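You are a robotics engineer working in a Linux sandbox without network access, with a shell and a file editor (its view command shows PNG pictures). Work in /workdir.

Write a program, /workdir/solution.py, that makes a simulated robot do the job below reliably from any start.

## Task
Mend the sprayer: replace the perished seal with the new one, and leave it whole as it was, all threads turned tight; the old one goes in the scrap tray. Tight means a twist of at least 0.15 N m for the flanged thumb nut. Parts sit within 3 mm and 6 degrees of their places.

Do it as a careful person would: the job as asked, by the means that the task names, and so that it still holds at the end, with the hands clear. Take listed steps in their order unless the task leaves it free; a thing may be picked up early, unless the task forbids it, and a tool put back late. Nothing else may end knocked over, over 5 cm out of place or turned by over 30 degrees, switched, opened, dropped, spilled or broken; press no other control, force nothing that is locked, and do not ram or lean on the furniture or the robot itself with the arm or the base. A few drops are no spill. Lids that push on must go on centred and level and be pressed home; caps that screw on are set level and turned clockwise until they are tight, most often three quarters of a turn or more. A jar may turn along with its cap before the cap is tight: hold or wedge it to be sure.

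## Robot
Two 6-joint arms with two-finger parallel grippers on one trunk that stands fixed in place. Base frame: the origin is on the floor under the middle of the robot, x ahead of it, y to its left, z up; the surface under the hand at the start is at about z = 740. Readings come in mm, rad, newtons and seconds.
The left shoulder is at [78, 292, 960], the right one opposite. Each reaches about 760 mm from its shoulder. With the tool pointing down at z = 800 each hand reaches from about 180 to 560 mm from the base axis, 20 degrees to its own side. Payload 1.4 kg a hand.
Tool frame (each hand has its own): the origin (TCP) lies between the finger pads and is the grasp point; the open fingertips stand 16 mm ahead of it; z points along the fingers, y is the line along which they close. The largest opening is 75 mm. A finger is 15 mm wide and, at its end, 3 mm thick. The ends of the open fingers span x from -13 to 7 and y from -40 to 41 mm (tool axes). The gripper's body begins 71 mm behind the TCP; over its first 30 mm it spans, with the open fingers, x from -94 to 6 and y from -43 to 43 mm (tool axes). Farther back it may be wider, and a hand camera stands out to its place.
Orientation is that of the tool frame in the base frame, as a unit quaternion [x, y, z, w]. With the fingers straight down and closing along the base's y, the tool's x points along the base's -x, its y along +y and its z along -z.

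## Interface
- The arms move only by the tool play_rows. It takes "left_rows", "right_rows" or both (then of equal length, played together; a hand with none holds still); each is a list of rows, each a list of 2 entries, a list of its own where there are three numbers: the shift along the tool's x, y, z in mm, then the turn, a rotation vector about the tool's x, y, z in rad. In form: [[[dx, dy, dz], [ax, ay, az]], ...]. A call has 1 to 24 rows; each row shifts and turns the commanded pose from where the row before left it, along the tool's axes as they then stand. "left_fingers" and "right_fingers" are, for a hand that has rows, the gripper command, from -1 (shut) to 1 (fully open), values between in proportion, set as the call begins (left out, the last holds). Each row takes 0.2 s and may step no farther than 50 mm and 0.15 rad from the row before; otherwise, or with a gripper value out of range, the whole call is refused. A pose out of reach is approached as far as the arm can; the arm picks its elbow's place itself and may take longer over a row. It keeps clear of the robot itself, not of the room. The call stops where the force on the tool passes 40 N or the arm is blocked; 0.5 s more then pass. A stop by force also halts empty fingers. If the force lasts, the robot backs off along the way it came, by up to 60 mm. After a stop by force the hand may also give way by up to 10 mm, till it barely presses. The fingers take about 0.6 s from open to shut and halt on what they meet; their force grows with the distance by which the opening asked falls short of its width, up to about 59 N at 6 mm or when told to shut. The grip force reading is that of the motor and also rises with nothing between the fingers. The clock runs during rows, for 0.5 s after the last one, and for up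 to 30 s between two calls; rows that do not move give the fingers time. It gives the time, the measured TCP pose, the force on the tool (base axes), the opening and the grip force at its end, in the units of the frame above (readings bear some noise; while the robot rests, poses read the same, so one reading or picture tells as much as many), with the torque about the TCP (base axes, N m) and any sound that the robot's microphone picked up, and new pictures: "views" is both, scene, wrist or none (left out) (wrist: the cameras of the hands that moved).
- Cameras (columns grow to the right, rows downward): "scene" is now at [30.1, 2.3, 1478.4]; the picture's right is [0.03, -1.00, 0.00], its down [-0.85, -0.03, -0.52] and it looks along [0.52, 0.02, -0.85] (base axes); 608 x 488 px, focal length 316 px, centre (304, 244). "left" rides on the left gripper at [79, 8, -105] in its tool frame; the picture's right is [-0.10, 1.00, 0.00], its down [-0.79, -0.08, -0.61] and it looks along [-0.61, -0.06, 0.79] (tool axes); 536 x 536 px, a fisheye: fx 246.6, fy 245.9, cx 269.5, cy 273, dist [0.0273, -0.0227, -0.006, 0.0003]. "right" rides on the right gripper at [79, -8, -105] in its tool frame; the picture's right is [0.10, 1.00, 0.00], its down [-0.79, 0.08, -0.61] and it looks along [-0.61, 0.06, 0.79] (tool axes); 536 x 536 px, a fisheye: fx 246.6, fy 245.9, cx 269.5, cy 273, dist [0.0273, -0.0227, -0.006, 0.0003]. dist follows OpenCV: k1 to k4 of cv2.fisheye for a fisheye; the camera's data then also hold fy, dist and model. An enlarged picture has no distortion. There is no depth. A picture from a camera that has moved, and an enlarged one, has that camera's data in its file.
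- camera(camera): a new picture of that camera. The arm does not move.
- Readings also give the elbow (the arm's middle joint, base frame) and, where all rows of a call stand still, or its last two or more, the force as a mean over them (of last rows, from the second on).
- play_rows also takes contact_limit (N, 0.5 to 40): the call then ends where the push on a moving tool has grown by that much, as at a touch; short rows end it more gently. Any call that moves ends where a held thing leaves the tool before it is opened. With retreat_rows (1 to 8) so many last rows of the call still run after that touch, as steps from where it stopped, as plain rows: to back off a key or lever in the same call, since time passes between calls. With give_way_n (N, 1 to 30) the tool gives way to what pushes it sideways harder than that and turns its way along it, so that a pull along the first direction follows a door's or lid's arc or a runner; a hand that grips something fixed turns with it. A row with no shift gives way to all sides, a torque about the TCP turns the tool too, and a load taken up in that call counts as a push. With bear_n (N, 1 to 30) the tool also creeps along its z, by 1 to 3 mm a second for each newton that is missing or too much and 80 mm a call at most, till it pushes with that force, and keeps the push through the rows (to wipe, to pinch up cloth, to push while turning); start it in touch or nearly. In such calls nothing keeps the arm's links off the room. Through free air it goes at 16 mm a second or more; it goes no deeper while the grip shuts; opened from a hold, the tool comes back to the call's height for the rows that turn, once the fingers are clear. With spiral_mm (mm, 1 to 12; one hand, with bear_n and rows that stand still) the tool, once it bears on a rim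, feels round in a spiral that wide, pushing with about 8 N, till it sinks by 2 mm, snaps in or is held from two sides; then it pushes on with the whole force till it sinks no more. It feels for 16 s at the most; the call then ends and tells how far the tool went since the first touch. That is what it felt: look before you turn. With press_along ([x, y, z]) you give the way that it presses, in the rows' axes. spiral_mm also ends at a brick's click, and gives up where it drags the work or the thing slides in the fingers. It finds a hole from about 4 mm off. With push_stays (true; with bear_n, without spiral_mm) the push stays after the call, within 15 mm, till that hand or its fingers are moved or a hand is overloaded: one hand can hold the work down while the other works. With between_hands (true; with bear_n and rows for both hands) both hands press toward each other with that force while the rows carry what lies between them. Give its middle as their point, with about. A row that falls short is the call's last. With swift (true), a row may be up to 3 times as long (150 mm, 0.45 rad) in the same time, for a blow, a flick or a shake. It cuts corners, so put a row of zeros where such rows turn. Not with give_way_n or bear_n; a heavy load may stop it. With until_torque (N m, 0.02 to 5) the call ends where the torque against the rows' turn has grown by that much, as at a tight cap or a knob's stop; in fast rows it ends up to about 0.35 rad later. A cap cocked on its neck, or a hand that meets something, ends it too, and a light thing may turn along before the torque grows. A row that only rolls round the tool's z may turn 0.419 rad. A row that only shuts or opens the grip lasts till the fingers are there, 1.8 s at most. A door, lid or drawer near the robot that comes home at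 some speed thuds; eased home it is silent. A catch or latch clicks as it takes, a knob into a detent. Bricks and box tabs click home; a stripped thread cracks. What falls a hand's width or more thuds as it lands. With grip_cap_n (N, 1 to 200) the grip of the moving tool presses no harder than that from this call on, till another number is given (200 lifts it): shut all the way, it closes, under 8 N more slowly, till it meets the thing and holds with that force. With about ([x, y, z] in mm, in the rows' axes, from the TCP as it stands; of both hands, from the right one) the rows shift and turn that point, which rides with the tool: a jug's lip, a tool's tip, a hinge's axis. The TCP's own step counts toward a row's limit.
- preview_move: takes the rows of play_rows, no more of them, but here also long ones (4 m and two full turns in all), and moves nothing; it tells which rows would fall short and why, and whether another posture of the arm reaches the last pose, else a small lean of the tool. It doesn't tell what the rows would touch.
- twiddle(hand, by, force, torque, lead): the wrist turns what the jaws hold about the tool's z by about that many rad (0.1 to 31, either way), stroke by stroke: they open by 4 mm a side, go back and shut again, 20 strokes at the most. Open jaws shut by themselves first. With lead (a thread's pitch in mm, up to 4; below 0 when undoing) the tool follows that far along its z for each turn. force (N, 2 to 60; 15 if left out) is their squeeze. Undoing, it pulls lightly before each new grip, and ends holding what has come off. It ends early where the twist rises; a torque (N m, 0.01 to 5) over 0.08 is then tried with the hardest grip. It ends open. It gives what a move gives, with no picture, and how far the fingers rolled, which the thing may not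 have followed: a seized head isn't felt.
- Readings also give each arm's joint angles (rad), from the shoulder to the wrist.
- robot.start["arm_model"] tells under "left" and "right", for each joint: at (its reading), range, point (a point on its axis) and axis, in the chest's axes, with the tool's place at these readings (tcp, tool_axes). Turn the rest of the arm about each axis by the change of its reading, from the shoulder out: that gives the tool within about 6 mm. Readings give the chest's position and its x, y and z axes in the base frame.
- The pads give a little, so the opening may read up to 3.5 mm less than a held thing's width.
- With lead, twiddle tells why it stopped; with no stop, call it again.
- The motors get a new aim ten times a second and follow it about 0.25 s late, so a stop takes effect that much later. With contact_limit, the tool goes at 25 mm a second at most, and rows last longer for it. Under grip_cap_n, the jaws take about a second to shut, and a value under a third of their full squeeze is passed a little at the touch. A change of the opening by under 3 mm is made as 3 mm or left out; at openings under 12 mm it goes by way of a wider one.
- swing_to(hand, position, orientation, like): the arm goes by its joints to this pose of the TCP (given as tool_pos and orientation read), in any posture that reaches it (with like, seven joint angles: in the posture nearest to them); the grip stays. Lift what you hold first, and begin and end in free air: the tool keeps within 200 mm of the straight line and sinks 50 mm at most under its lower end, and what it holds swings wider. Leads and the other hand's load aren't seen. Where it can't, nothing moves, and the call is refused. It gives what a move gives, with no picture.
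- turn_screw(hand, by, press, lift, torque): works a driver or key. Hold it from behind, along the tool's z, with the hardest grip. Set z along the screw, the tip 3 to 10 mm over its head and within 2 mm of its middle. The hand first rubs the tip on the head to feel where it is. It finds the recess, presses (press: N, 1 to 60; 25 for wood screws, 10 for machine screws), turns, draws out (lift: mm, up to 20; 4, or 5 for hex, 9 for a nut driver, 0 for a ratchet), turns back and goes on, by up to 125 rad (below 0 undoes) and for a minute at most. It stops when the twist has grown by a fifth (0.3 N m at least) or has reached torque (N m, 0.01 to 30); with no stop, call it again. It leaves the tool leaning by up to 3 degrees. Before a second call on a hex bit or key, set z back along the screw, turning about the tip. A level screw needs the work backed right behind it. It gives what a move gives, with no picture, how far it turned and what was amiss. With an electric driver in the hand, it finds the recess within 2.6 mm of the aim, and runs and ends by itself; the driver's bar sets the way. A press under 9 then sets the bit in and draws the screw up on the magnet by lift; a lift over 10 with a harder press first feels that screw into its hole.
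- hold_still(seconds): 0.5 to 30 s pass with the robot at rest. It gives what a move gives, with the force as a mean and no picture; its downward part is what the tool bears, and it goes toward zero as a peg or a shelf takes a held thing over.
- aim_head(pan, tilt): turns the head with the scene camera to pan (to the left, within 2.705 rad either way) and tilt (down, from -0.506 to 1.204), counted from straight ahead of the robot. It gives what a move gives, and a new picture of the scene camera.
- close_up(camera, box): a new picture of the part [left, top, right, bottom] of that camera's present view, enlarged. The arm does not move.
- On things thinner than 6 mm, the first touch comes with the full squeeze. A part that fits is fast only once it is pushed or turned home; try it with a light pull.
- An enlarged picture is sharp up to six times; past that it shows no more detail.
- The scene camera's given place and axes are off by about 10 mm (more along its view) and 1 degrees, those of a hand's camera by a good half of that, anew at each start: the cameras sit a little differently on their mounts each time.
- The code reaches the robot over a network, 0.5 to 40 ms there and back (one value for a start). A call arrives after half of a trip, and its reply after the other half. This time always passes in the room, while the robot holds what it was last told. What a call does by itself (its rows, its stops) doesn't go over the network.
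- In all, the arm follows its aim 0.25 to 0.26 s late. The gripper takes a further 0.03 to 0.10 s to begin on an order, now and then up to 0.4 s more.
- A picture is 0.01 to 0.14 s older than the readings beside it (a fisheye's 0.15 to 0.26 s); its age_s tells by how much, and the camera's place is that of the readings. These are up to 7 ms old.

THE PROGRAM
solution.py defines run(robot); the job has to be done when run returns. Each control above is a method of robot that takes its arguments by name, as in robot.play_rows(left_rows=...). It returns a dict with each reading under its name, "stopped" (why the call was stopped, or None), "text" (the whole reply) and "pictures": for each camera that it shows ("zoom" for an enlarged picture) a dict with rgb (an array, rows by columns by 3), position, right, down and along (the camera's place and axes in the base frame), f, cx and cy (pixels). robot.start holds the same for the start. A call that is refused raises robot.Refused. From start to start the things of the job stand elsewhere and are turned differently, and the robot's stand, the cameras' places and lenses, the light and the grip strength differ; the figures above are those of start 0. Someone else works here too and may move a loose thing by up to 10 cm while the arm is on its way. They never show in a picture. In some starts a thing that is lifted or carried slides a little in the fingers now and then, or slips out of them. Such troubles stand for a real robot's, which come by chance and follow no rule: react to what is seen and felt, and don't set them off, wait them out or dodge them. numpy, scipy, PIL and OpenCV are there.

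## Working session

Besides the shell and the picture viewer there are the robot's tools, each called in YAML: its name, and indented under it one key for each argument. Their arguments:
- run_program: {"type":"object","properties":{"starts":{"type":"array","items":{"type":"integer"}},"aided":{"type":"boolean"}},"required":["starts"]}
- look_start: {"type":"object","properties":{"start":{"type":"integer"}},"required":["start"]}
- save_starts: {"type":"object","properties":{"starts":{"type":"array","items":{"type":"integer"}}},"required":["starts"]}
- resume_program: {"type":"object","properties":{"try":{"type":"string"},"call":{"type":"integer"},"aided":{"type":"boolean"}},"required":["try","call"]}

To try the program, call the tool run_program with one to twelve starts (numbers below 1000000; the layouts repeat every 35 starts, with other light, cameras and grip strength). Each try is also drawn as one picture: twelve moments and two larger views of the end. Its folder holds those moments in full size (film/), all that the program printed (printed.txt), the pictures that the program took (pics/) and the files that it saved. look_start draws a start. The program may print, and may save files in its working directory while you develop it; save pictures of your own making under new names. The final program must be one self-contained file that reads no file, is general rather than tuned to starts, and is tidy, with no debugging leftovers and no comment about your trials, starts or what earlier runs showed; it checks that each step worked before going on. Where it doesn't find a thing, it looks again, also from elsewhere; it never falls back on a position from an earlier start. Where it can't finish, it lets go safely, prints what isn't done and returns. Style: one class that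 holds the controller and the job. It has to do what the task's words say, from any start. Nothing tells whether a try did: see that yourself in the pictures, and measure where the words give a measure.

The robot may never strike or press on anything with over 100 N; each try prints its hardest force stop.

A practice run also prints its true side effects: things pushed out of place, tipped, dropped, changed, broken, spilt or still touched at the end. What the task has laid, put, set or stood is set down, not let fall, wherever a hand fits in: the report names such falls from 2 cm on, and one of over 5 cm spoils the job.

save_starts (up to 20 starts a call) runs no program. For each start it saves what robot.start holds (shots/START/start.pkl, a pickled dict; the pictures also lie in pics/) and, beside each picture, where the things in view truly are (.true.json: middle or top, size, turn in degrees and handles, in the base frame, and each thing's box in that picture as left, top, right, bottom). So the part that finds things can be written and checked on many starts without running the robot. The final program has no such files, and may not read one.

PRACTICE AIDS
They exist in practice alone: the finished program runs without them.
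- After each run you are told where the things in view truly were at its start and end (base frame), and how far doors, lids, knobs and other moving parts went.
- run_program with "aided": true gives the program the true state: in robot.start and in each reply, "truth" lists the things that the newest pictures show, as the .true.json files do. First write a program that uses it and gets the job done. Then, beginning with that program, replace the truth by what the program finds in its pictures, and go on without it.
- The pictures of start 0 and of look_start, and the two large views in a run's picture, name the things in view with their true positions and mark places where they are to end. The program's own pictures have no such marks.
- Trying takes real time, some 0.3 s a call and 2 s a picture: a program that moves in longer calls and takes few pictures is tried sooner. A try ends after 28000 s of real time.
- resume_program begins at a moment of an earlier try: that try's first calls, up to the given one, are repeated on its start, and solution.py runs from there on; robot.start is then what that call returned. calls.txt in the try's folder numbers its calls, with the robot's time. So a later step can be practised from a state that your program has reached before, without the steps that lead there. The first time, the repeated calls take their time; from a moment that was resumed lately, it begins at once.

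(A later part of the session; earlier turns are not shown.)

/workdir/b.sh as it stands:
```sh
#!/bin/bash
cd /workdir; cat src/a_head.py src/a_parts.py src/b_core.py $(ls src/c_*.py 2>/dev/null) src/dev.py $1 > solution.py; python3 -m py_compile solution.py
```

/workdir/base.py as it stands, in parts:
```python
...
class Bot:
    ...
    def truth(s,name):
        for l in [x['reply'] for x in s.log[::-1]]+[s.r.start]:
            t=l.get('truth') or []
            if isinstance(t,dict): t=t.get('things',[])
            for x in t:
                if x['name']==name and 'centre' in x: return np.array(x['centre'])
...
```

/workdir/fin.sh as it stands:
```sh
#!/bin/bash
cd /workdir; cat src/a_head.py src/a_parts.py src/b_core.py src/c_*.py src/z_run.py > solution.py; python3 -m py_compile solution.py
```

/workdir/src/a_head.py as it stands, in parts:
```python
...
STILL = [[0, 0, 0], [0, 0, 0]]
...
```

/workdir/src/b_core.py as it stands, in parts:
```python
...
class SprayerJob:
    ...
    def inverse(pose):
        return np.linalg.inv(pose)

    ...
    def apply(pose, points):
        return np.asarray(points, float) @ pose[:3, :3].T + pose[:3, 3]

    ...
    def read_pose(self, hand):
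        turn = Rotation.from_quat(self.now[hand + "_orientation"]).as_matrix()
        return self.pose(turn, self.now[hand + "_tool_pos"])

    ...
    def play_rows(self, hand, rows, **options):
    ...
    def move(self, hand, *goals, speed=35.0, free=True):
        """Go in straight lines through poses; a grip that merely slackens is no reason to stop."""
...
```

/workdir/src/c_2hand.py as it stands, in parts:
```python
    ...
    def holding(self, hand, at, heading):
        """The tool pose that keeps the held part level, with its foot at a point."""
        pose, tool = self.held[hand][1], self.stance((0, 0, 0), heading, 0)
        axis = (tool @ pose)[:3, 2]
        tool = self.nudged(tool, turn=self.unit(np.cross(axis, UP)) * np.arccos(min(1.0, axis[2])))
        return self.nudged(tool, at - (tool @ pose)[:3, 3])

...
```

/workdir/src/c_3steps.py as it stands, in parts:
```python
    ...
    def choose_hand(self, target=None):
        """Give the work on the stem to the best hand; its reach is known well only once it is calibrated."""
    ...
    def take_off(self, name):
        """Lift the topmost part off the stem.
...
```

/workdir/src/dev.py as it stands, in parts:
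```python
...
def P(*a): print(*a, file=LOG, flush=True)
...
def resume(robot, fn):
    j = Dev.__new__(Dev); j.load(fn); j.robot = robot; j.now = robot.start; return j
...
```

```bash
cd /workdir && cat > e29.py <<'EOF'

def run(robot):
    j=resume(robot,open('/workdir/which.txt').read().strip()); j.choose_hand(); h=j.hand
    j.take_off('ring'); A=j.holding(h,np.array([0,0,168.]),j.facing)
    def rep(tag):
        j.play_rows(h,[STILL],views='wrist'); t=j.truth['bumper ring']
        P('   t',j.now['time_s'],tag,'ring in tool',j.apply(j.inverse(j.read_pose(h)),t['centre']),'tilt',t['tilt'],'w',j.now[h+'_grip_width'],j.now[h+'_grasp_force'])
    try:
        rep('first')
        for k in range(8):
            at,turn=[((-100,-200,168.),-.7),((-140,-140,168.),-1.2),((-110,100,168.),1.4),((0,210,168.),.4)][k%4]
            j.move(h,j.holding(h,np.array(at),j.facing+turn)); w=j.now[h+'_grip_width']; j.move(h,A); rep(f'cycle {k} w{w}')
    except Dropped: P('DROPPED')
EOF
./b.sh e29.py; echo /workdir/runs/037_start127/st0133_remove.pkl > which.txt
```

```text
(no output)
```

resume_program:
  try: "037_start127"
  call: 133
  aided: true

```text
start 127: the program ran to its end; ended at 344 s after 40 calls; force stops 0; side effects: sh bumper is still touched; picture: runs/046_start127/film.png
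truly, at the start (base frame, mm): new seal middle [410.0, 374.0, 753.0], turned 8.0 degrees; gauze strainer middle [415.0, 111.0, 838.0], turned -90.0 degrees; spray face middle [415.0, 111.0, 854.0], turned -90.0 degrees; bumper ring middle [415.0, 111.0, 859.0], turned -90.0 degrees; flanged thumb nut middle [415.0, 111.0, 874.0], turned -90.0 degrees; perished seal middle [415.0, 111.0, 827.0], turned -90.0 degrees; scrap tray top [409.0, -150.0, 744.0], turned 81.0 degrees; yellow spares board middle [368.0, 347.0, 744.0], turned -85.0 degrees; spray valve stand middle [415.0, 90.0, 809.0], turned -90.0 degrees; scrap tray middle [409.0, -150.0, 755.0], turned -99.0 degrees
truly, at the end (base frame, mm): new seal middle [410.0, 374.0, 753.0], turned 8.0 degrees; gauze strainer middle [415.0, 111.0, 838.0], turned -90.0 degrees; spray face middle [415.0, 112.0, 854.0], turned -90.0 degrees; bumper ring middle [414.0, 114.0, 912.0], turned -88.0 degrees; flanged thumb nut middle [325.0, 3.0, 750.0], turned 148.0 degrees; perished seal middle [415.0, 111.0, 827.0], turned -90.0 degrees; scrap tray top [409.0, -150.0, 744.0], turned 81.0 degrees; spray valve stand middle [415.0, 90.0, 809.0], turned -90.0 degrees; yellow spares board middle [368.0, 347.0, 744.0], turned -85.0 degrees; scrap tray middle [409.0, -150.0, 755.0], turned -99.0 degrees; leaflet middle [717.0, 41.0, 873.0], turned -96.0 degrees; green water glass middle [452.0, -584.0, 784.0], turned 90.0 degrees; red coffee beaker middle [452.0, -664.0, 782.0], turned 90.0 degrees; red coffee beaker middle [550.0, -584.0, 782.0], turned 90.0 degrees; white drip tray middle [550.0, -664.0, 746.0], turned -90.0 degrees
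```

```bash
cd /workdir && cat runs/046_start127/dbg.txt | cut -c1-200; ls runs/037_start133/st01*; echo /workdir/runs/037_start133/$(ls runs/037_start133 | grep 'st01.*remove' | head -1) > which.txt; cat which.txt
```

```text
choose left 0.18 [-2.1  1.1] -0.5 stem [425.46 101.1  740.  ]
   [138] fit ring q0.94 (array([  3.26,   2.24, 112.4 ]), array([-0.13, -0.23])) guess [  0.   0. 114.] true [0.0, 0.0, 114.0] tilt 0 yaw -90.0
   [138] stand l True n13 q0.87 [-3.05 -2.08  1.64 -0.02  0.   -0.04] trim [-0.51 -0.09  0.6 ]
[133-138 t261.5] sight_on_stem ring -> [0.0, -0.0, 114.0]
[145 t283.6] fingers 0 25 l [  0.3   -0.31 120.7 ] lag [ 8. -3.  4. -5.  6.  9.] F [-0.3, -0.2, 0.8] T [0.02, -0.02, 0.01] w 56.7 21.9
   [148] fit ring q0.82 (array([  2.2 ,  -1.86, 151.42]), array([-1.25,  0.65])) guess [  0.32   0.27 152.78] true [0.0, 1.0, 151.0] tilt 0 yaw -89.0
[145-148 t285.3] lift_off ring 106.03 . -> True
   t 286.5 first ring in tool [ 3.48  2.85 11.82] tilt 0 w 31.1 19.7
   t 293.1 cycle 0 w30.8 ring in tool [ 3.34  2.4  11.09] tilt 1 w 30.8 21.3
   t 300.6 cycle 1 w30.8 ring in tool [ 3.71  2.34 10.61] tilt 1 w 30.8 20.6
   t 308.9 cycle 2 w30.8 ring in tool [ 3.56  4.53 10.25] tilt 2 w 30.8 20.8
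   t 315.1 cycle 3 w30.8 ring in tool [ 3.09  4.54 11.12] tilt 1 w 30.8 21.2
   t 321.7 cycle 4 w30.8 ring in tool [ 3.8   2.3  11.21] tilt 2 w 30.8 21.3
   t 329.2 cycle 5 w30.8 ring in tool [ 3.69  2.86 10.99] tilt 1 w 30.8 21.1
   t 337.4 cycle 6 w30.8 ring in tool [ 3.67  4.82 11.31] tilt 1 w 30.8 21.2
   t 343.6 cycle 7 w30.8 ring in tool [ 3.52  4.23 10.44] tilt 1 w 30.8 21.3
runs/037_start133/st0138_remove.pkl
runs/037_start133/st0165_remove.pkl
runs/037_start133/st0191_remove.pkl
/workdir/runs/037_start133/st0138_remove.pkl
```

```bash
cd /workdir && grep -H "Stopped" runs/034_*/printed.txt; grep -a -H "located" runs/034_*/dbg.txt | cut -c1-150; cat e22.py; for s in $(grep -l "ring was not" runs/034_*/printed.txt); do d=$(dirname $s); echo $d; grep -a -A4 LOCATE $d/dbg.txt | tail -5 | cut -c1-160; ls $d | grep drop; done
```

```text
runs/034_start119/printed.txt:Stopped: the ring could not be picked up. Not done: fit the ring, fit the nut.
runs/034_start122/printed.txt:Stopped: the ring was not found. Not done: take the ring off, take the face off, take the strainer off, take the old seal off, fit the new seal, fit the strainer, fit the face, fit the ring, fit the nut.
runs/034_start123/printed.txt:Stopped: the nut was not found. Not done: take the nut off, take the ring off, take the face off, take the strainer off, take the old seal off, fit the new seal, fit the strainer, fit the face, fit the ring, fit the nut.
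runs/034_start117/dbg.txt:   located False [-106.78  -94.79    4.  ] true [-105.0, -92.0, 0.0] tilt 0 yaw -95.0
runs/034_start118/dbg.txt:   located False [-142.78 -110.88    4.  ] true [-143.0, -110.0, 0.0] tilt 0 yaw -72.0
runs/034_start118/dbg.txt:   located False [ -50.07 -195.43    4.  ] true [-46.0, -190.0, 0.0] tilt 0 yaw -127.0
runs/034_start118/dbg.txt:   located False [-124.47  215.75    4.  ] true [-123.0, 208.0, 8.0] tilt 0 yaw -81.0
runs/034_start119/dbg.txt:   located True [0. 0. 0.] true [-1.0, 0.0, 114.0] tilt 0 yaw -89.0
runs/034_start119/dbg.txt:   located False [-114.57 -220.81    4.  ] true [-110.0, -222.0, 0.0] tilt 0 yaw -179.0
runs/034_start119/dbg.txt:   located False [-5.65 54.02  4.  ] true [-8.0, 54.0, 15.0] tilt 0 yaw -113.0
runs/034_start120/dbg.txt:   located False [-100.37  -90.55    4.  ] true [-100.0, -91.0, 0.0] tilt 0 yaw -174.0
runs/034_start120/dbg.txt:   located False [-145.51  -45.72    4.  ] true [-143.0, -45.0, 0.0] tilt 0 yaw 172.0
runs/034_start120/dbg.txt:   located False [-170.38 -230.48    4.  ] true [-156.0, -242.0, 104.0] tilt 2 yaw -74.0
runs/034_start121/dbg.txt:   located False [ -87.33 -157.59    4.  ] true [-89.0, -149.0, 0.0] tilt 180 yaw -162.0
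runs/034_start121/dbg.txt:   located False [-109.53   11.39    4.  ] true [-107.0, 11.0, 0.0] tilt 0 yaw -127.0
runs/034_start122/dbg.txt:    self.st(hand,'LOCATE '+name); self.look('scene'); P('   ',self.tr(name)); SprayerJob.locate(self,hand,name,at); P('   lo
runs/034_start123/dbg.txt:    self.st(hand,'LOCATE '+name); self.look('scene'); P('   ',self.tr(name)); SprayerJob.locate(self,hand,name,at); P('   lo
runs/034_start124/dbg.txt:   located False [-131.31 -150.66    4.  ] true [-133.0, -150.0, 0.0] tilt 0 yaw -137.0
runs/034_start124/dbg.txt:   located False [ 11.56 -24.35   4.  ] true [41.0, 110.0, 8.0] tilt 18 yaw -4.0
runs/034_start124/dbg.txt:   located False [ -94.92 -116.26    4.  ] true [-95.0, -116.0, 0.0] tilt 0 yaw -95.0
runs/034_start125/dbg.txt:   located False [-115.33  -12.07    4.  ] true [-114.0, -15.0, 0.0] tilt 0 yaw -140.0
runs/034_start125/dbg.txt:   located False [-117.96  -16.39    4.  ] true [-117.0, -16.0, 0.0] tilt 0 yaw -141.0
runs/034_start125/dbg.txt:   located False [ -52.04 -318.39    4.  ] true [-47.0, -318.0, 4.0] tilt 0 yaw 149.0
runs/034_start126/dbg.txt:   located False [-123.29  115.13    4.  ] true [-125.0, 113.0, 8.0] tilt 157 yaw -131.0
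runs/034_start126/dbg.txt:   located False [ 77.4  134.43   4.  ] true [79.0, 132.0, 0.0] tilt 0 yaw -58.0
runs/034_start145/dbg.txt:   located False [-113.56   69.73    4.  ] true [-112.0, 68.0, 0.0] tilt 0 yaw -138.0
runs/034_start145/dbg.txt:   located False [ -54.3  -269.78    4.  ] true [-54.0, -269.0, 4.0] tilt 0 yaw -125.0
runs/034_start145/dbg.txt:   located False [-32.9  261.38   4.  ] true [-32.0, 261.0, 8.0] tilt 0 yaw 159.0
runs/034_start148/dbg.txt:   located False [-121.     50.63    4.  ] true [-121.0, 50.0, 0.0] tilt 0 yaw -56.0
runs/034_start148/dbg.txt:   located False [-95.61  55.2    4.  ] true [-97.0, 56.0, 0.0] tilt 0 yaw -38.0
runs/034_start148/dbg.txt:   located False [-96.18  60.49   4.  ] true [-96.0, 59.0, 0.0] tilt 0 yaw -48.0
def _pr(self,hand,rows,**o):
    if self.held[hand] and len(rows)>7 and self.drops<3 and any(f.name=='travel' for f in traceback.extract_stack()) and not any(f.name=='let_go' for f in traceback.extract_stack()) and self.rng.random()<0.3:
        self.drops+=1; k=int(self.rng.integers(1,min(len(rows)-3,23))); name=self.held[hand][0]
        self.state(f'st{self.n:04d}_drop.pkl')
        self.call('play_rows',**{hand+'_rows':rows[:k]}); P('FORCED DROP',name,'at',self.held_at(hand),'call',self.n)
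        self.call('play_rows',**{hand+'_rows':rows[k:k+3],hand+'_fingers':min(1,(self.parts[name]['grip'][1]+10)/37.5-1)})
        self.call('play_rows',**{hand+'_rows':[STILL]*4,hand+'_fingers':-1}); self.aim[hand]=self.joints(hand)
        raise Dropped
    return SprayerJob.play_rows(self,hand,rows,**o)
Dev.play_rows=_pr
def run(robot):
    j=Dev(robot); P('wall',time.strftime('%X')); j.drops=0
    j.rng=np.random.default_rng(int(robot.start['pictures']['scene']['rgb'].sum()))
    try:
        j.mend()
    except Exception:
        P(traceback.format_exc()); print('EXC',traceback.format_exc()[-300:])
    j.look('scene')
    for name in NM: P('END',name,j.tr(name))
    j.state(); P('wall',time.strftime('%X'),'cpu',time.process_time())
runs/034_start122
    self.st(hand,'LOCATE '+name); self.look('scene'); P('   ',self.tr(name)); SprayerJob.locate(self,hand,name,at); P('   located',name in self.stack,self.lying
                                                                              ~~~~~~~~~~~~~~~~~^^^^^^^^^^^^^^^^^^^
  File "solution.py", line 1159, in locate
    self.lying[name] = self.search(name, near) if pose is None else pose
                       ~~~~~~~~~~~^^^^^^^^^^^^
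st0163_drop.pkl
```

```bash
cd /workdir && grep -a -A5 "FORCED DROP" runs/034_start122/dbg.txt runs/034_start123/dbg.txt | cut -c1-170; ls runs/034_start122/pics | grep png | tail -40 | tr '\n' ' '; echo; ls runs/034_start123/pics | grep png | tail -40 | tr '\n' ' '; ls runs/034_start123 | grep drop
```

```text
runs/034_start122/dbg.txt:FORCED DROP ring at [-117.66 -239.2   114.4 ] call 164
runs/034_start122/dbg.txt-  SOUND 165 ['heard: thud']
runs/034_start122/dbg.txt-[168 t311.1] LOCATE ring l [-119.22 -234.61  161.26] lag [ -5. -23. -12.   6.   0.  -2.] F [-0.5, -1.1, -0.4] T [0.0, 0.0, 0.01] w 74.8 0.0
runs/034_start122/dbg.txt-    true [-105.0, -246.0, 23.0] tilt 90 yaw -33.0
runs/034_start122/dbg.txt-[170-170 t311.1] spot . ring [-117.27, -239.32, 4.0] . -> None
runs/034_start122/dbg.txt-[175-175 t317.6] spot . ring [60.0, -80.0, 4.0] . . -> None
--
runs/034_start123/dbg.txt:FORCED DROP nut at [ -1.24   0.67 153.16] call 132
runs/034_start123/dbg.txt-[135 t264.4] LOCATE nut l [ -6.26   0.67 184.77] lag [-0.  1. -0.  0. -0.  1.] F [0.1, -0.2, -0.1] T [0.0, -0.01, -0.02] w 45.6 0.0
runs/034_start123/dbg.txt-    true [-11.0, 6.0, 134.0] tilt 32 yaw -82.0
runs/034_start123/dbg.txt-   [139] fit nut q0.36 None guess [  0.   0. 124.] true [-11.0, 6.0, 134.0] tilt 32 yaw -82.0
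runs/034_start123/dbg.txt-   [139] stand l False n25 q0.63 [0. 0. 0. 0. 0. 0.] trim [ 2.27  0.82 -0.32]
runs/034_start123/dbg.txt-[136-139 t265.6] sight_on_stem nut -> None
158_left.png 171_left.png 172_zoom.png 176_left.png 177_zoom.png 188_left.png 189_zoom.png 190_left.png 200_scene.png 201_left.png 205_scene.png 206_zoom.png 207_zoom.png 211_left.png 214_left.png 217_left.png 224_right.png 225_zoom.png 226_right.png 227_zoom.png 230_right.png 231_zoom.png 235_right.png 236_zoom.png 239_right.png 244_left.png 250_right.png 253_right.png 258_left.png 264_right.png 269_left.png 272_left.png 275_left.png 278_left.png 281_left.png 285_left.png 288_left.png 291_left.png 294_left.png 300_scene.png 
166_left.png 167_zoom.png 168_left.png 172_scene.png 173_zoom.png 174_zoom.png 175_zoom.png 176_zoom.png 177_zoom.png 178_zoom.png 179_zoom.png 180_zoom.png 181_zoom.png 184_left.png 187_left.png 190_left.png 194_left.png 197_left.png 200_left.png 206_right.png 207_zoom.png 208_right.png 210_zoom.png 214_right.png 215_zoom.png 219_right.png 220_zoom.png 224_right.png 229_left.png 234_right.png 240_left.png 245_right.png 250_left.png 256_right.png 261_left.png 266_right.png 271_left.png 276_right.png 282_left.png 288_scene.png st0131_drop.pkl
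```

```bash
cd /workdir && ./fin.sh && wc -l solution.py && awk 'length>120' solution.py | wc -l && python3 -c "import ast;ast.parse(open('solution.py').read());print('ok')" && diff final_040.py solution.py
```

```text
1522 solution.py
0
ok
890c890
<         return self.nudged(pose, short * (self.room[:3, 0] + UP))
---
>         return self.raised(hand, self.nudged(pose, short * self.room[:3, 0]), pose[2, 3] + short)
1068a1069,1083
>     def hover(self, hand, name, lean, room):
>         """Bring a hand over a lying part; gives its heading there, or None if it cannot grip it that way."""
>         at = self.lying[name][:3, 3]
>         if self.grip_heading(hand, name, at, lean, room) is None:
>             return None
>         self.use(hand)  # a preview names one hindrance only, so ask again with the other arm out of the way
>         heading = self.grip_heading(hand, name, at, lean, room)
>         if heading is not None:
>             self.release(hand, name)
>             above = self.pinch(at + (self.parts[name]["height"] + 24) * UP, heading, lean)
>             with suppress(Unfinished):
>                 self.travel(hand, self.lookout(hand, above))
>                 return heading
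>         return None
> 
1074c1089
<             heading = self.grip_heading(hand, name, at, lean, room)
---
>             heading = self.hover(hand, name, lean, room)
1077,1079d1091
<             self.use(hand)
<             self.release(hand, name)
<             self.travel(hand, self.lookout(hand, self.pinch(at + (part["height"] + 24) * UP, heading, lean)))
1214c1226
<         ways = [(hand, lean)] + [(helper, slant) for slant in (0.3, 0.0, 0.55, -0.2) for helper in HANDS]
---
>         ways = [(hand, lean)] + [(helper, slant) for slant in (0.3, 0.0, 0.55, -0.12, -0.25) for helper in HANDS]
```

```bash
cd /workdir && sed -n 1,420p solution.py
```

```text
"""Mend the sprayer: strip the valve, scrap the perished seal, rebuild it on the new one.

Lengths are in mm and poses are 4 x 4 matrices. The bench frame has its origin on the
table under the valve's stem, z up and -y along the valve's handle.
"""
from contextlib import suppress

import cv2
import numpy as np
from scipy.optimize import least_squares
from scipy.spatial.transform import Rotation

UP = np.array([0.0, 0.0, 1.0])
STILL = [[0, 0, 0], [0, 0, 0]]
HANDS = ("left", "right")
SIDE = {"left": 1, "right": -1}
JOINTS = [0, 1, 3, 4, 5, 6]  # of the seven readings, those that move
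TABLE_Z = 740.0
PLATFORM_X = 180.0  # the front edge of the robot's own platform
STEM_TOP = 139.0
THREAD_TOP = 131.3  # the height of the nut's foot as its thread takes
PITCH = 1.25
TIGHT = 0.3  # N m: twice what is asked, as the joints' friction shows in the reading
HARD_GRIP = 55
ABOVE_SEAL = ("strainer", "face", "ring", "nut")
PLATE = (55.0, 85.1)  # half sizes of the stand's foot

# In the tool's frame: the edges of an open finger (corners, spacing of points), the point where
# the fingers pinch, their end, and the hand's camera.
FINGER_OUTLINE = (
    ([(7, 39.0, 12.6), (7, 39.73, 10.22), (7, 40.84, 4.12), (7, 42.37, -4.32), (7, 43.81, -11.98)], 2.0),
    ([(7, 38.0, 13.4), (7, 38.8, 13.4)], 0.2),
    ([(3.6, 37.5, 16.2), (-4.5, 37.5, 16.25)], 1.0),
    ([(-6.6, 37.5, 15.5), (-12.55, 37.5, 9.12), (-18.87, 37.5, 2.11), (-22.9, 37.5, -3.66)], 1.5),
)
PINCH = np.array([1.0, 0.0, 13.0])
FINGERTIP = np.array([3.0, 0.0, 16.3])
CAMERA = np.array([79.0, 0.0, -105.0])

# Heights count from a part's foot. seat: where the foot belongs on the stem. circles: edges, as
# (radius, height). tubes: the body, as (inner, outer, bottom, top). patch: a circle on which it
# has its tint, log(red / green) and log(blue / green). grip: the fingertips' height, the width
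# there and the squeeze. least: the smallest opening that this grip may read.
SEAL = dict(
    seat=82, radius=22.5, height=10, grip=(2.5, 45, 14), least=40.5, soft=True, patch=(14, 10),
    circles=[(22.4, 9.55), (22.35, 0.2), (5.02, 8.85), (6.2, 10.1)], tubes=[(5, 22.4, 0, 9.5)])
PARTS = {
    "old seal": dict(SEAL, tint=(0.27, -0.28)),
    "new seal": dict(SEAL, tint=(-1.08, -0.75)),
    "strainer": dict(
        seat=92, radius=24.5, height=12, grip=(2.5, 49, 16), least=45.5, patch=(15, 12), tint=(0.0, -0.04),
        circles=[(24.05, 12), (24.4, 0.3), (21, 12), (9, 12), (5.02, 10.8), (6.2, 12)],
        tubes=[(5, 24.3, 0, 11.6)]),
    "face": dict(
        seat=104, radius=26.5, height=20, grip=(13, 40, 18), least=36.5, patch=(11, 20), tint=(0.02, -0.07),
        circles=[(26.5, 9.25), (26.5, 0.25), (20, 19.74), (19.97, 10.2), (5.02, 19.02), (6.25, 20.2)],
        tubes=[(5, 26.5, 0, 9.3), (5, 20, 9, 19.7)]),
    "ring": dict(
        seat=114, radius=29, height=10, grip=(2.5, 58, 25), least=24, soft=True, patch=(25.5, 10), tint=(-0.95, 0.78),
        circles=[(29, 9.3), (29, 0.22), (20.76, 8.3), (20.78, 1.03), (22.24, 9.91)],
        tubes=[(20.8, 29, 0, 9.2)]),
    "nut": dict(
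        seat=124, radius=23.5, height=20, grip=(7, 28, 34), least=24.5, patch=(10, 20), tint=(0.22, -1.07),
        circles=[(23.5, 0.3), (23.5, 2.2), (13.6, 19.6), (4.3, 19.1), (5.1, 19.85)],
        tubes=[(4.3, 23.5, 0, 2.4), (4.3, 14, 1.5, 19.6)]),
    "tray": dict(radius=65, height=30, patch=(30, 4), tint=(1.5, -0.13)),
}
UPTURNED = {
    "face": dict(
        PARTS["face"], grip=(12, 53, 18), least=49.5,
        circles=[(26.5, 19.5), (26.5, 10.5), (5.02, 19.0), (6.25, 20.1)],
        tubes=[(5, 26.5, 10.7, 19.6), (5, 20, 0.3, 11)]),
    "nut": dict(
        PARTS["nut"], grip=(12, 47, 25), least=43.5,
        circles=[(23.5, 19.8), (23.5, 17.6), (4.3, 19.1), (5.24, 20)],
        tubes=[(4.3, 23.5, 17.6, 19.8), (4.3, 14, 0.4, 18.5)]),
}
VALVE_TUBES = [(-1, 25, 62, 82), (-1, 15, 45, 63), (-1, 4.45, 81, 125), (-1, 3.4, 124, STEM_TOP)]
BARE_TINTS = {0.0: (0.02, -0.08), 8.0: (0.17, -1.33)}  # the table and the spares board, by height


class Unfinished(Exception):
    """A step could not be done."""


class Dropped(Exception):
    """The held part has left the fingers."""


class SprayerJob:
    """The controller of both arms, their cameras and the job."""

    def __init__(self, robot):
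        self.robot = robot
        self.now = robot.start
        chest = self.pose(np.array(self.now["chest axes"]).T, self.now["chest position"])
        self.arm = {hand: self.arm_model(self.now["arm_model"][hand], chest) for hand in HANDS}
        self.room = self.pose(at=(0, 0, -TABLE_Z))
        self.base = {hand: self.room for hand in HANDS}
        self.offsets = {hand: np.zeros(6) for hand in HANDS}
        self.mount = {hand: np.eye(4) for hand in HANDS}
        self.trim = {hand: np.eye(4) for hand in HANDS}
        self.sightings = {hand: [] for hand in HANDS}
        self.aim = {hand: self.joints(hand) for hand in HANDS}
        play = np.array([4, 10, 10, 7, 5, 5]) * 1e-3
        self.play = {hand: np.array([-play, play]) for hand in HANDS}
        self.parts = dict(PARTS)
        self.stack = ["old seal", *ABOVE_SEAL]
        self.lying = {}
        self.held = {hand: None for hand in HANDS}
        self.hand, self.lean, self.facing, self.stroke = "left", 0.0, 0.0, (0.0, 0.0)
        self.active = self.handover = None

    # ------------------------------------------------------------------ geometry

    @staticmethod
    def pose(turn=None, at=(0, 0, 0)):
        """A pose from a rotation (matrix or rotation vector) and a position."""
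        pose = np.eye(4)
        if turn is not None:
            turn = np.asarray(turn, float)
            pose[:3, :3] = turn if turn.ndim == 2 else cv2.Rodrigues(turn)[0]
        pose[:3, 3] = at
        return pose

    @staticmethod
    def inverse(pose):
        return np.linalg.inv(pose)

    @staticmethod
    def apply(pose, points):
        return np.asarray(points, float) @ pose[:3, :3].T + pose[:3, 3]

    @staticmethod
    def unit(vectors):
        return vectors / np.maximum(np.linalg.norm(vectors, axis=-1, keepdims=True), 1e-9)

    @staticmethod
    def gap(goal, pose):
        """The shift and the turn that lead from pose to goal, as six numbers."""
        turn = Rotation.from_matrix(goal[:3, :3] @ pose[:3, :3].T).as_rotvec()
        return np.r_[goal[:3, 3] - pose[:3, 3], turn]

    def nudged(self, pose, shift=(0, 0, 0), turn=(0, 0, 0), about=None):
        """The pose turned about a point (its own origin by default) and shifted."""
        about = pose[:3, 3] if about is None else np.asarray(about, float)
        return self.pose(turn, about + shift) @ self.pose(at=-about) @ pose

    def stance(self, at, heading, lean):
        """A tool pose with the fingers down and leaning toward the heading, away from the camera."""
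        turn = Rotation.from_euler("ZY", [heading, -lean]).as_matrix()
        return self.pose(turn @ np.diag([-1.0, 1.0, -1.0]), at)

    # ------------------------------------------------------------------ kinematics

    def arm_model(self, model, chest):
        left, _, right = np.linalg.svd(np.array(model["tool_axes"]).T)
        return dict(
            at=np.array(model["at"])[JOINTS],
            range=np.array(model["range"])[JOINTS],
            points=self.apply(chest, np.array(model["point"])[JOINTS]),
            axes=self.unit(np.array(model["axis"])[JOINTS] @ chest[:3, :3].T),
            tool=chest @ self.pose(left @ right, model["tcp"]))

    def forward(self, hand, angles):
        """The tool's pose in the robot's frame and its Jacobian."""
        arm, pose, axes, points = self.arm[hand], np.eye(4), [], []
        for axis, point, angle in zip(arm["axes"], arm["points"], angles - arm["at"]):
            axes.append(pose[:3, :3] @ axis)
            points.append(self.apply(pose, point))
            joint = self.pose(axis * angle)
            joint[:3, 3] = point - joint[:3, :3] @ point
            pose = pose @ joint
        pose = pose @ arm["tool"]
        return pose, np.hstack([np.cross(axes, pose[:3, 3] - points), axes]).T

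    def solve(self, hand, goal, angles):
        """Joint readings that bring the tool to a bench pose, and by how much they miss it."""
        goal = self.inverse(self.base[hand]) @ self.inverse(self.trim[hand]) @ goal
        low, high = self.arm[hand]["range"].T
        low = np.maximum(low + 0.04, [-9, -9, 0.4, -9, -9, -9])
        weight = np.array([1, 1, 1, 200, 200, 200])
        for _ in range(40):
            pose, jacobian = self.forward(hand, angles + self.offsets[hand])
            miss = self.gap(goal, pose) * weight
            if np.linalg.norm(miss) < 0.02:
                break
            jacobian = jacobian * weight[:, None]
            step = np.linalg.solve(jacobian.T @ jacobian + 9 * np.eye(6), jacobian.T @ miss)
            angles = np.clip(angles + step * min(1, 0.3 / np.abs(step).max()), low, high - 0.04)
        return angles, np.linalg.norm(miss)

    def read_pose(self, hand):
        turn = Rotation.from_quat(self.now[hand + "_orientation"]).as_matrix()
        return self.pose(turn, self.now[hand + "_tool_pos"])

    def joints(self, hand):
        """The joint readings, sharpened with the finer reading of the tool's pose."""
        angles = np.array(self.now[hand + "_joint angles"])[JOINTS]
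        pose, jacobian = self.forward(hand, angles)
        noise = np.diag([0.1] * 3 + [1e-3] * 3) ** 2 / 8e-4 ** 2
        miss = self.gap(self.read_pose(hand), pose)
        return angles + jacobian.T @ np.linalg.solve(jacobian @ jacobian.T + noise, miss)

    def tool(self, hand):
        """Where the tool truly is in the bench frame, as far as is known."""
        return self.tool_at(hand, self.joints(hand))

    def tool_at(self, hand, angles):
        return self.trim[hand] @ self.base[hand] @ self.forward(hand, angles + self.offsets[hand])[0]

    def heading(self, hand, at):
        """The direction from the shoulder to a point."""
        away = np.asarray(at) - self.apply(self.base[hand], self.arm[hand]["points"][0])
        return np.arctan2(away[1], away[0])

    def ahead(self, hand, at):
        """How far a point lies ahead of the platform that the arms stand on."""
        return self.apply(self.inverse(self.base[hand]), at)[0] - PLATFORM_X

    def reaches(self, hand, goal):
        angles, miss = self.solve(hand, goal, self.arm[hand]["at"])
        return miss < 0.5 and angles[2] > 0.65

    def learn(self, hand, seen):
        """Take in a tool pose seen by the camera: refit the joints' offsets and the robot's stand."""
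        self.sightings[hand].append((self.joints(hand), seen))
        kept = []
        for angles, pose in reversed(self.sightings[hand]):
            if all(np.abs(angles - other).max() > 0.08 for other, _ in kept):
                kept.append((angles, pose))
        self.sightings[hand] = kept[::-1]

        def base(x):
            return self.pose(x[9] * UP, x[6:9]) @ self.room

        def misses(x):
            rows = [x / np.array([0.03, 0.03, 0.03, 0.05, 0.05, 0.05, 15, 15, 2, 0.04])]
            for angles, pose in kept:
                miss = self.gap(pose, base(x) @ self.forward(hand, angles + x[:6])[0])
                rows.append(miss / np.array([0.8] * 3 + [0.006] * 3))
            return np.concatenate(rows)

        x = least_squares(misses, np.zeros(10), x_scale=[0.01] * 6 + [4] * 3 + [0.01], max_nfev=6).x
        self.offsets[hand], self.base[hand], self.trim[hand] = x[:6], base(x), np.eye(4)
        self.trim[hand] = self.pose(at=seen[:3, 3] - self.tool(hand)[:3, 3])

    # ------------------------------------------------------------------ motion

    def call(self, name, **arguments):
        reply = getattr(self.robot, name)(**arguments)
        if "left_tool_pos" in reply:
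            self.now = reply
        return reply

    def play_rows(self, hand, rows, **options):
        for first in range(0, len(rows), 24):
            reply = self.call("play_rows", **{hand + "_rows": rows[first:first + 24]}, **options)
            short = "out of reach" in reply["text"]
            if short or reply["stopped"]:
                self.aim[hand] = self.joints(hand) + short * self.play[hand].mean(0)
            if self.held[hand] and reply[hand + "_grip_width"] < self.parts[self.held[hand][0]]["least"] - 6:
                raise Dropped
            if short or reply["stopped"]:
                return False
        return True

    @staticmethod
    def row(pose, way):
        """A shift and a turn as a row, which counts along the tool's axes."""
        return (np.reshape(way, (2, 3)) @ pose[:3, :3]).tolist()

    def follow(self, hand, path, free=True, **options):
        """Lead the tool through bench poses, one a row, pulling each joint across its play."""
        angles = anchor = self.joints(hand)
        play, last, rows = self.play[hand], self.forward(hand, self.aim[hand])[0], []
        for goal in path:
            angles, miss = self.solve(hand, goal, angles)
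            if miss > 30:
                raise Unfinished(f"a place is out of the {hand} arm's reach")
            anchor = np.clip(anchor, angles - 0.004, angles + 0.004)
            way = (angles - anchor) / 0.004
            shares = np.array([1 - way, 1 + way]) / 2
            self.aim[hand] = angles + (shares * play).sum(0)
            whole = self.gap(self.forward(hand, self.aim[hand])[0], last)
            parts = int(np.ceil(max(np.linalg.norm(whole[:3]) / 48, np.linalg.norm(whole[3:]) / 0.145, 1)))
            for _ in range(parts):
                rows.append(self.row(last, whole / parts))
                last = self.nudged(last, whole[:3] / parts, whole[3:] / parts)
        if not self.play_rows(hand, rows, **options):
            return False
        if free:
            play += 0.4 * shares * np.clip(angles - self.joints(hand), -0.02, 0.02)
            np.clip(play, -0.05, 0.05, out=play)
        return True

    def clear_of_body(self, hand, *goals):
        """Whether the arm keeps off the robot's own body on a way through these poses."""
        poses = [self.aim[hand]] + [self.solve(hand, goal, self.arm[hand]["at"])[0] for goal in goals]
        poses = [self.forward(hand, angles)[0] for angles in poses]
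        rows = [self.row(last, self.gap(pose, last)) for last, pose in zip(poses, poses[1:])]
        return "robot's body" not in self.call("preview_move", **{hand + "_rows": rows})["text"]

    def bearing(self, hand, tool):
        """The direction that a tool pose faces, within half a turn of the arm's own."""
        own = self.heading(hand, tool[:3, 3])
        return own + (np.arctan2(-tool[0, 1], tool[1, 1]) - own + np.pi) % (2 * np.pi) - np.pi

    def line_of_poses(self, hand, start, goal, speed):
        """Poses from start to goal at up to speed mm a row, easing in and out."""
        spin = (self.bearing(hand, goal) - self.bearing(hand, start)) * UP
        way = self.gap(self.nudged(goal, turn=-spin), start)
        length = max(np.linalg.norm(way[:3]), np.linalg.norm(way[3:] + spin) * 230)
        count = int(1.5 * length / speed + min(2, length / 4)) + 1
        shares = (1 - np.cos(np.pi * np.arange(1, count + 1) / count)) / 2
        return [self.nudged(self.nudged(start, s * way[:3], s * way[3:]), turn=s * spin) for s in shares]

    def move(self, hand, *goals, speed=35.0, free=True):
        """Go in straight lines through poses; a grip that merely slackens is no reason to stop."""
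        for _ in range(3):
            path = [self.tool(hand)]
            for goal in goals:
                path += self.line_of_poses(hand, path[-1], goal, speed)
            if self.follow(hand, path[1:], free):
                return True
            if "left the tool" not in (self.now["stopped"] or ""):
                break
            self.play_rows(hand, [STILL] * 2)
        return False

    def bend(self, hand, goal):
        """Go to a pose by turning all joints evenly, as a wide turn of the wrist needs."""
        start, end = self.joints(hand), self.solve(hand, goal, self.arm[hand]["at"])[0]
        shares = (1 - np.cos(np.linspace(0, np.pi, 25)[1:])) / 2
        return self.follow(hand, [self.tool_at(hand, start + share * (end - start)) for share in shares])

    def settle(self, hand, goal, within=0.6, speed=20.0, tries=8):
        """Go to a pose in free air and creep up on it until the readings agree."""
        play = self.play[hand].copy()
        for _ in range(tries):
            miss = self.gap(goal, self.tool(hand))
            if np.linalg.norm(miss[:3]) < within and np.linalg.norm(miss[3:]) < 0.015 * max(1, within):
                return True
            if not self.move(hand, goal, speed=speed):
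                break
        if np.linalg.norm(self.gap(goal, self.tool(hand))[:3]) < within + 2:
            return True
        self.play[hand] = play
        return False

    def fingers(self, hand, opening, force=None):
        """Set the opening, or shut with a force; gives the opening that results."""
        options = {hand + "_fingers": float(np.clip(opening / 37.5 - 1, -1, 1))}
        if force:
            options["grip_cap_n"] = force
        for _ in range(2):
            if self.play_rows(hand, [STILL] * (4 if force else 2), **options):
                break
        return self.now[hand + "_grip_width"]

    # ------------------------------------------------------------------ pictures

    def view(self, picture, hand=None):
        """A picture with its camera's pose in the bench frame."""
        left, _, right = np.linalg.svd(np.array([picture[k] for k in ("right", "down", "along")]).T)
        camera = self.pose(left @ right, picture["position"])
        solids = []
        if hand:
            on_tool = self.mount[hand] @ self.inverse(self.read_pose(hand)) @ camera
            camera = self.tool(hand) @ on_tool
            solids.append((self.inverse(on_tool), (), self.hand_boxes(self.now[hand + "_grip_width"])))
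        else:
            camera = self.room @ camera
        image = cv2.GaussianBlur(picture["rgb"].astype(np.float32), (0, 0), 0.8)
        return dict(pose=camera, eye=camera[:3, 3], image=image, dist=picture.get("dist"), solids=solids,
                    f=np.array([picture["f"], picture.get("fy", picture["f"])]),
                    centre=np.array([picture["cx"], picture["cy"]]))

    def look(self, camera):
        picture = self.call("camera", camera=camera)["pictures"][camera]
        return self.view(picture, camera if camera in HANDS else None)

    def zoom(self, camera, whole, at, radius):
        """An enlarged picture of a ball round a point, which the whole view shows."""
        height, width = whole["image"].shape[:2]
        half = np.clip(whole["f"][0] * radius / np.linalg.norm(at - whole["eye"]), 40, 130)
        half = half * np.array([width / height, 1])
        middle = np.clip(self.project(whole, at), half, np.array([width, height]) - half)
        box = [int(v) for v in (*(middle - half), *(middle + half))]
        picture = self.call("close_up", camera=camera, box=box)["pictures"]["zoom"]
        return self.view(picture, camera if camera in HANDS else None)

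    @staticmethod
    def project(view, points):
        local = (points - view["eye"]) @ view["pose"][:3, :3]
        if view["dist"] is None:
            return view["centre"] + view["f"] * local[..., :2] / np.maximum(local[..., 2:], 1e-3)
        radius = np.maximum(np.linalg.norm(local[..., :2], axis=-1, keepdims=True), 1e-9)
        angle = np.arctan2(radius, local[..., 2:])
        bent = angle * np.polyval([*view["dist"][::-1], 1], angle * angle)
        return view["centre"] + view["f"] * local[..., :2] * bent / radius

    @staticmethod
    def at_height(view, point, z):
        """Where the line of sight through a point has the height z."""
        sight = point - view["eye"]
        return view["eye"] + sight * (z - view["eye"][2]) / sight[2]

    @staticmethod
    def sample(image, pixels):
        """The image's values at pixel positions (rows by columns by 2)."""
        pixels = (pixels - 0.5).astype(np.float32)
        return cv2.remap(image, pixels[..., 0], pixels[..., 1], cv2.INTER_LINEAR, borderMode=cv2.BORDER_REPLICATE)

    @staticmethod
    def shows(view, pixels):
        inside = ((pixels > 4) & (pixels < np.array(view["image"].shape[1::-1]) - 4)).all(-1)
        if view["dist"] is not None:
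            inside &= np.linalg.norm(pixels - view["centre"], axis=-1) < 255
        return inside
```

```bash
cd /workdir && cp solution.py final_047.py && rm -rf src_047 && cp -r src src_047 && python3 -c "
print([s%35 for s in (20021,21004,22026,23011,24029,25028,26015,27033,28015,29032,30035,31042)])"
```

```text
[1, 4, 11, 16, 19, 3, 10, 13, 15, 17, 5, 32]
```

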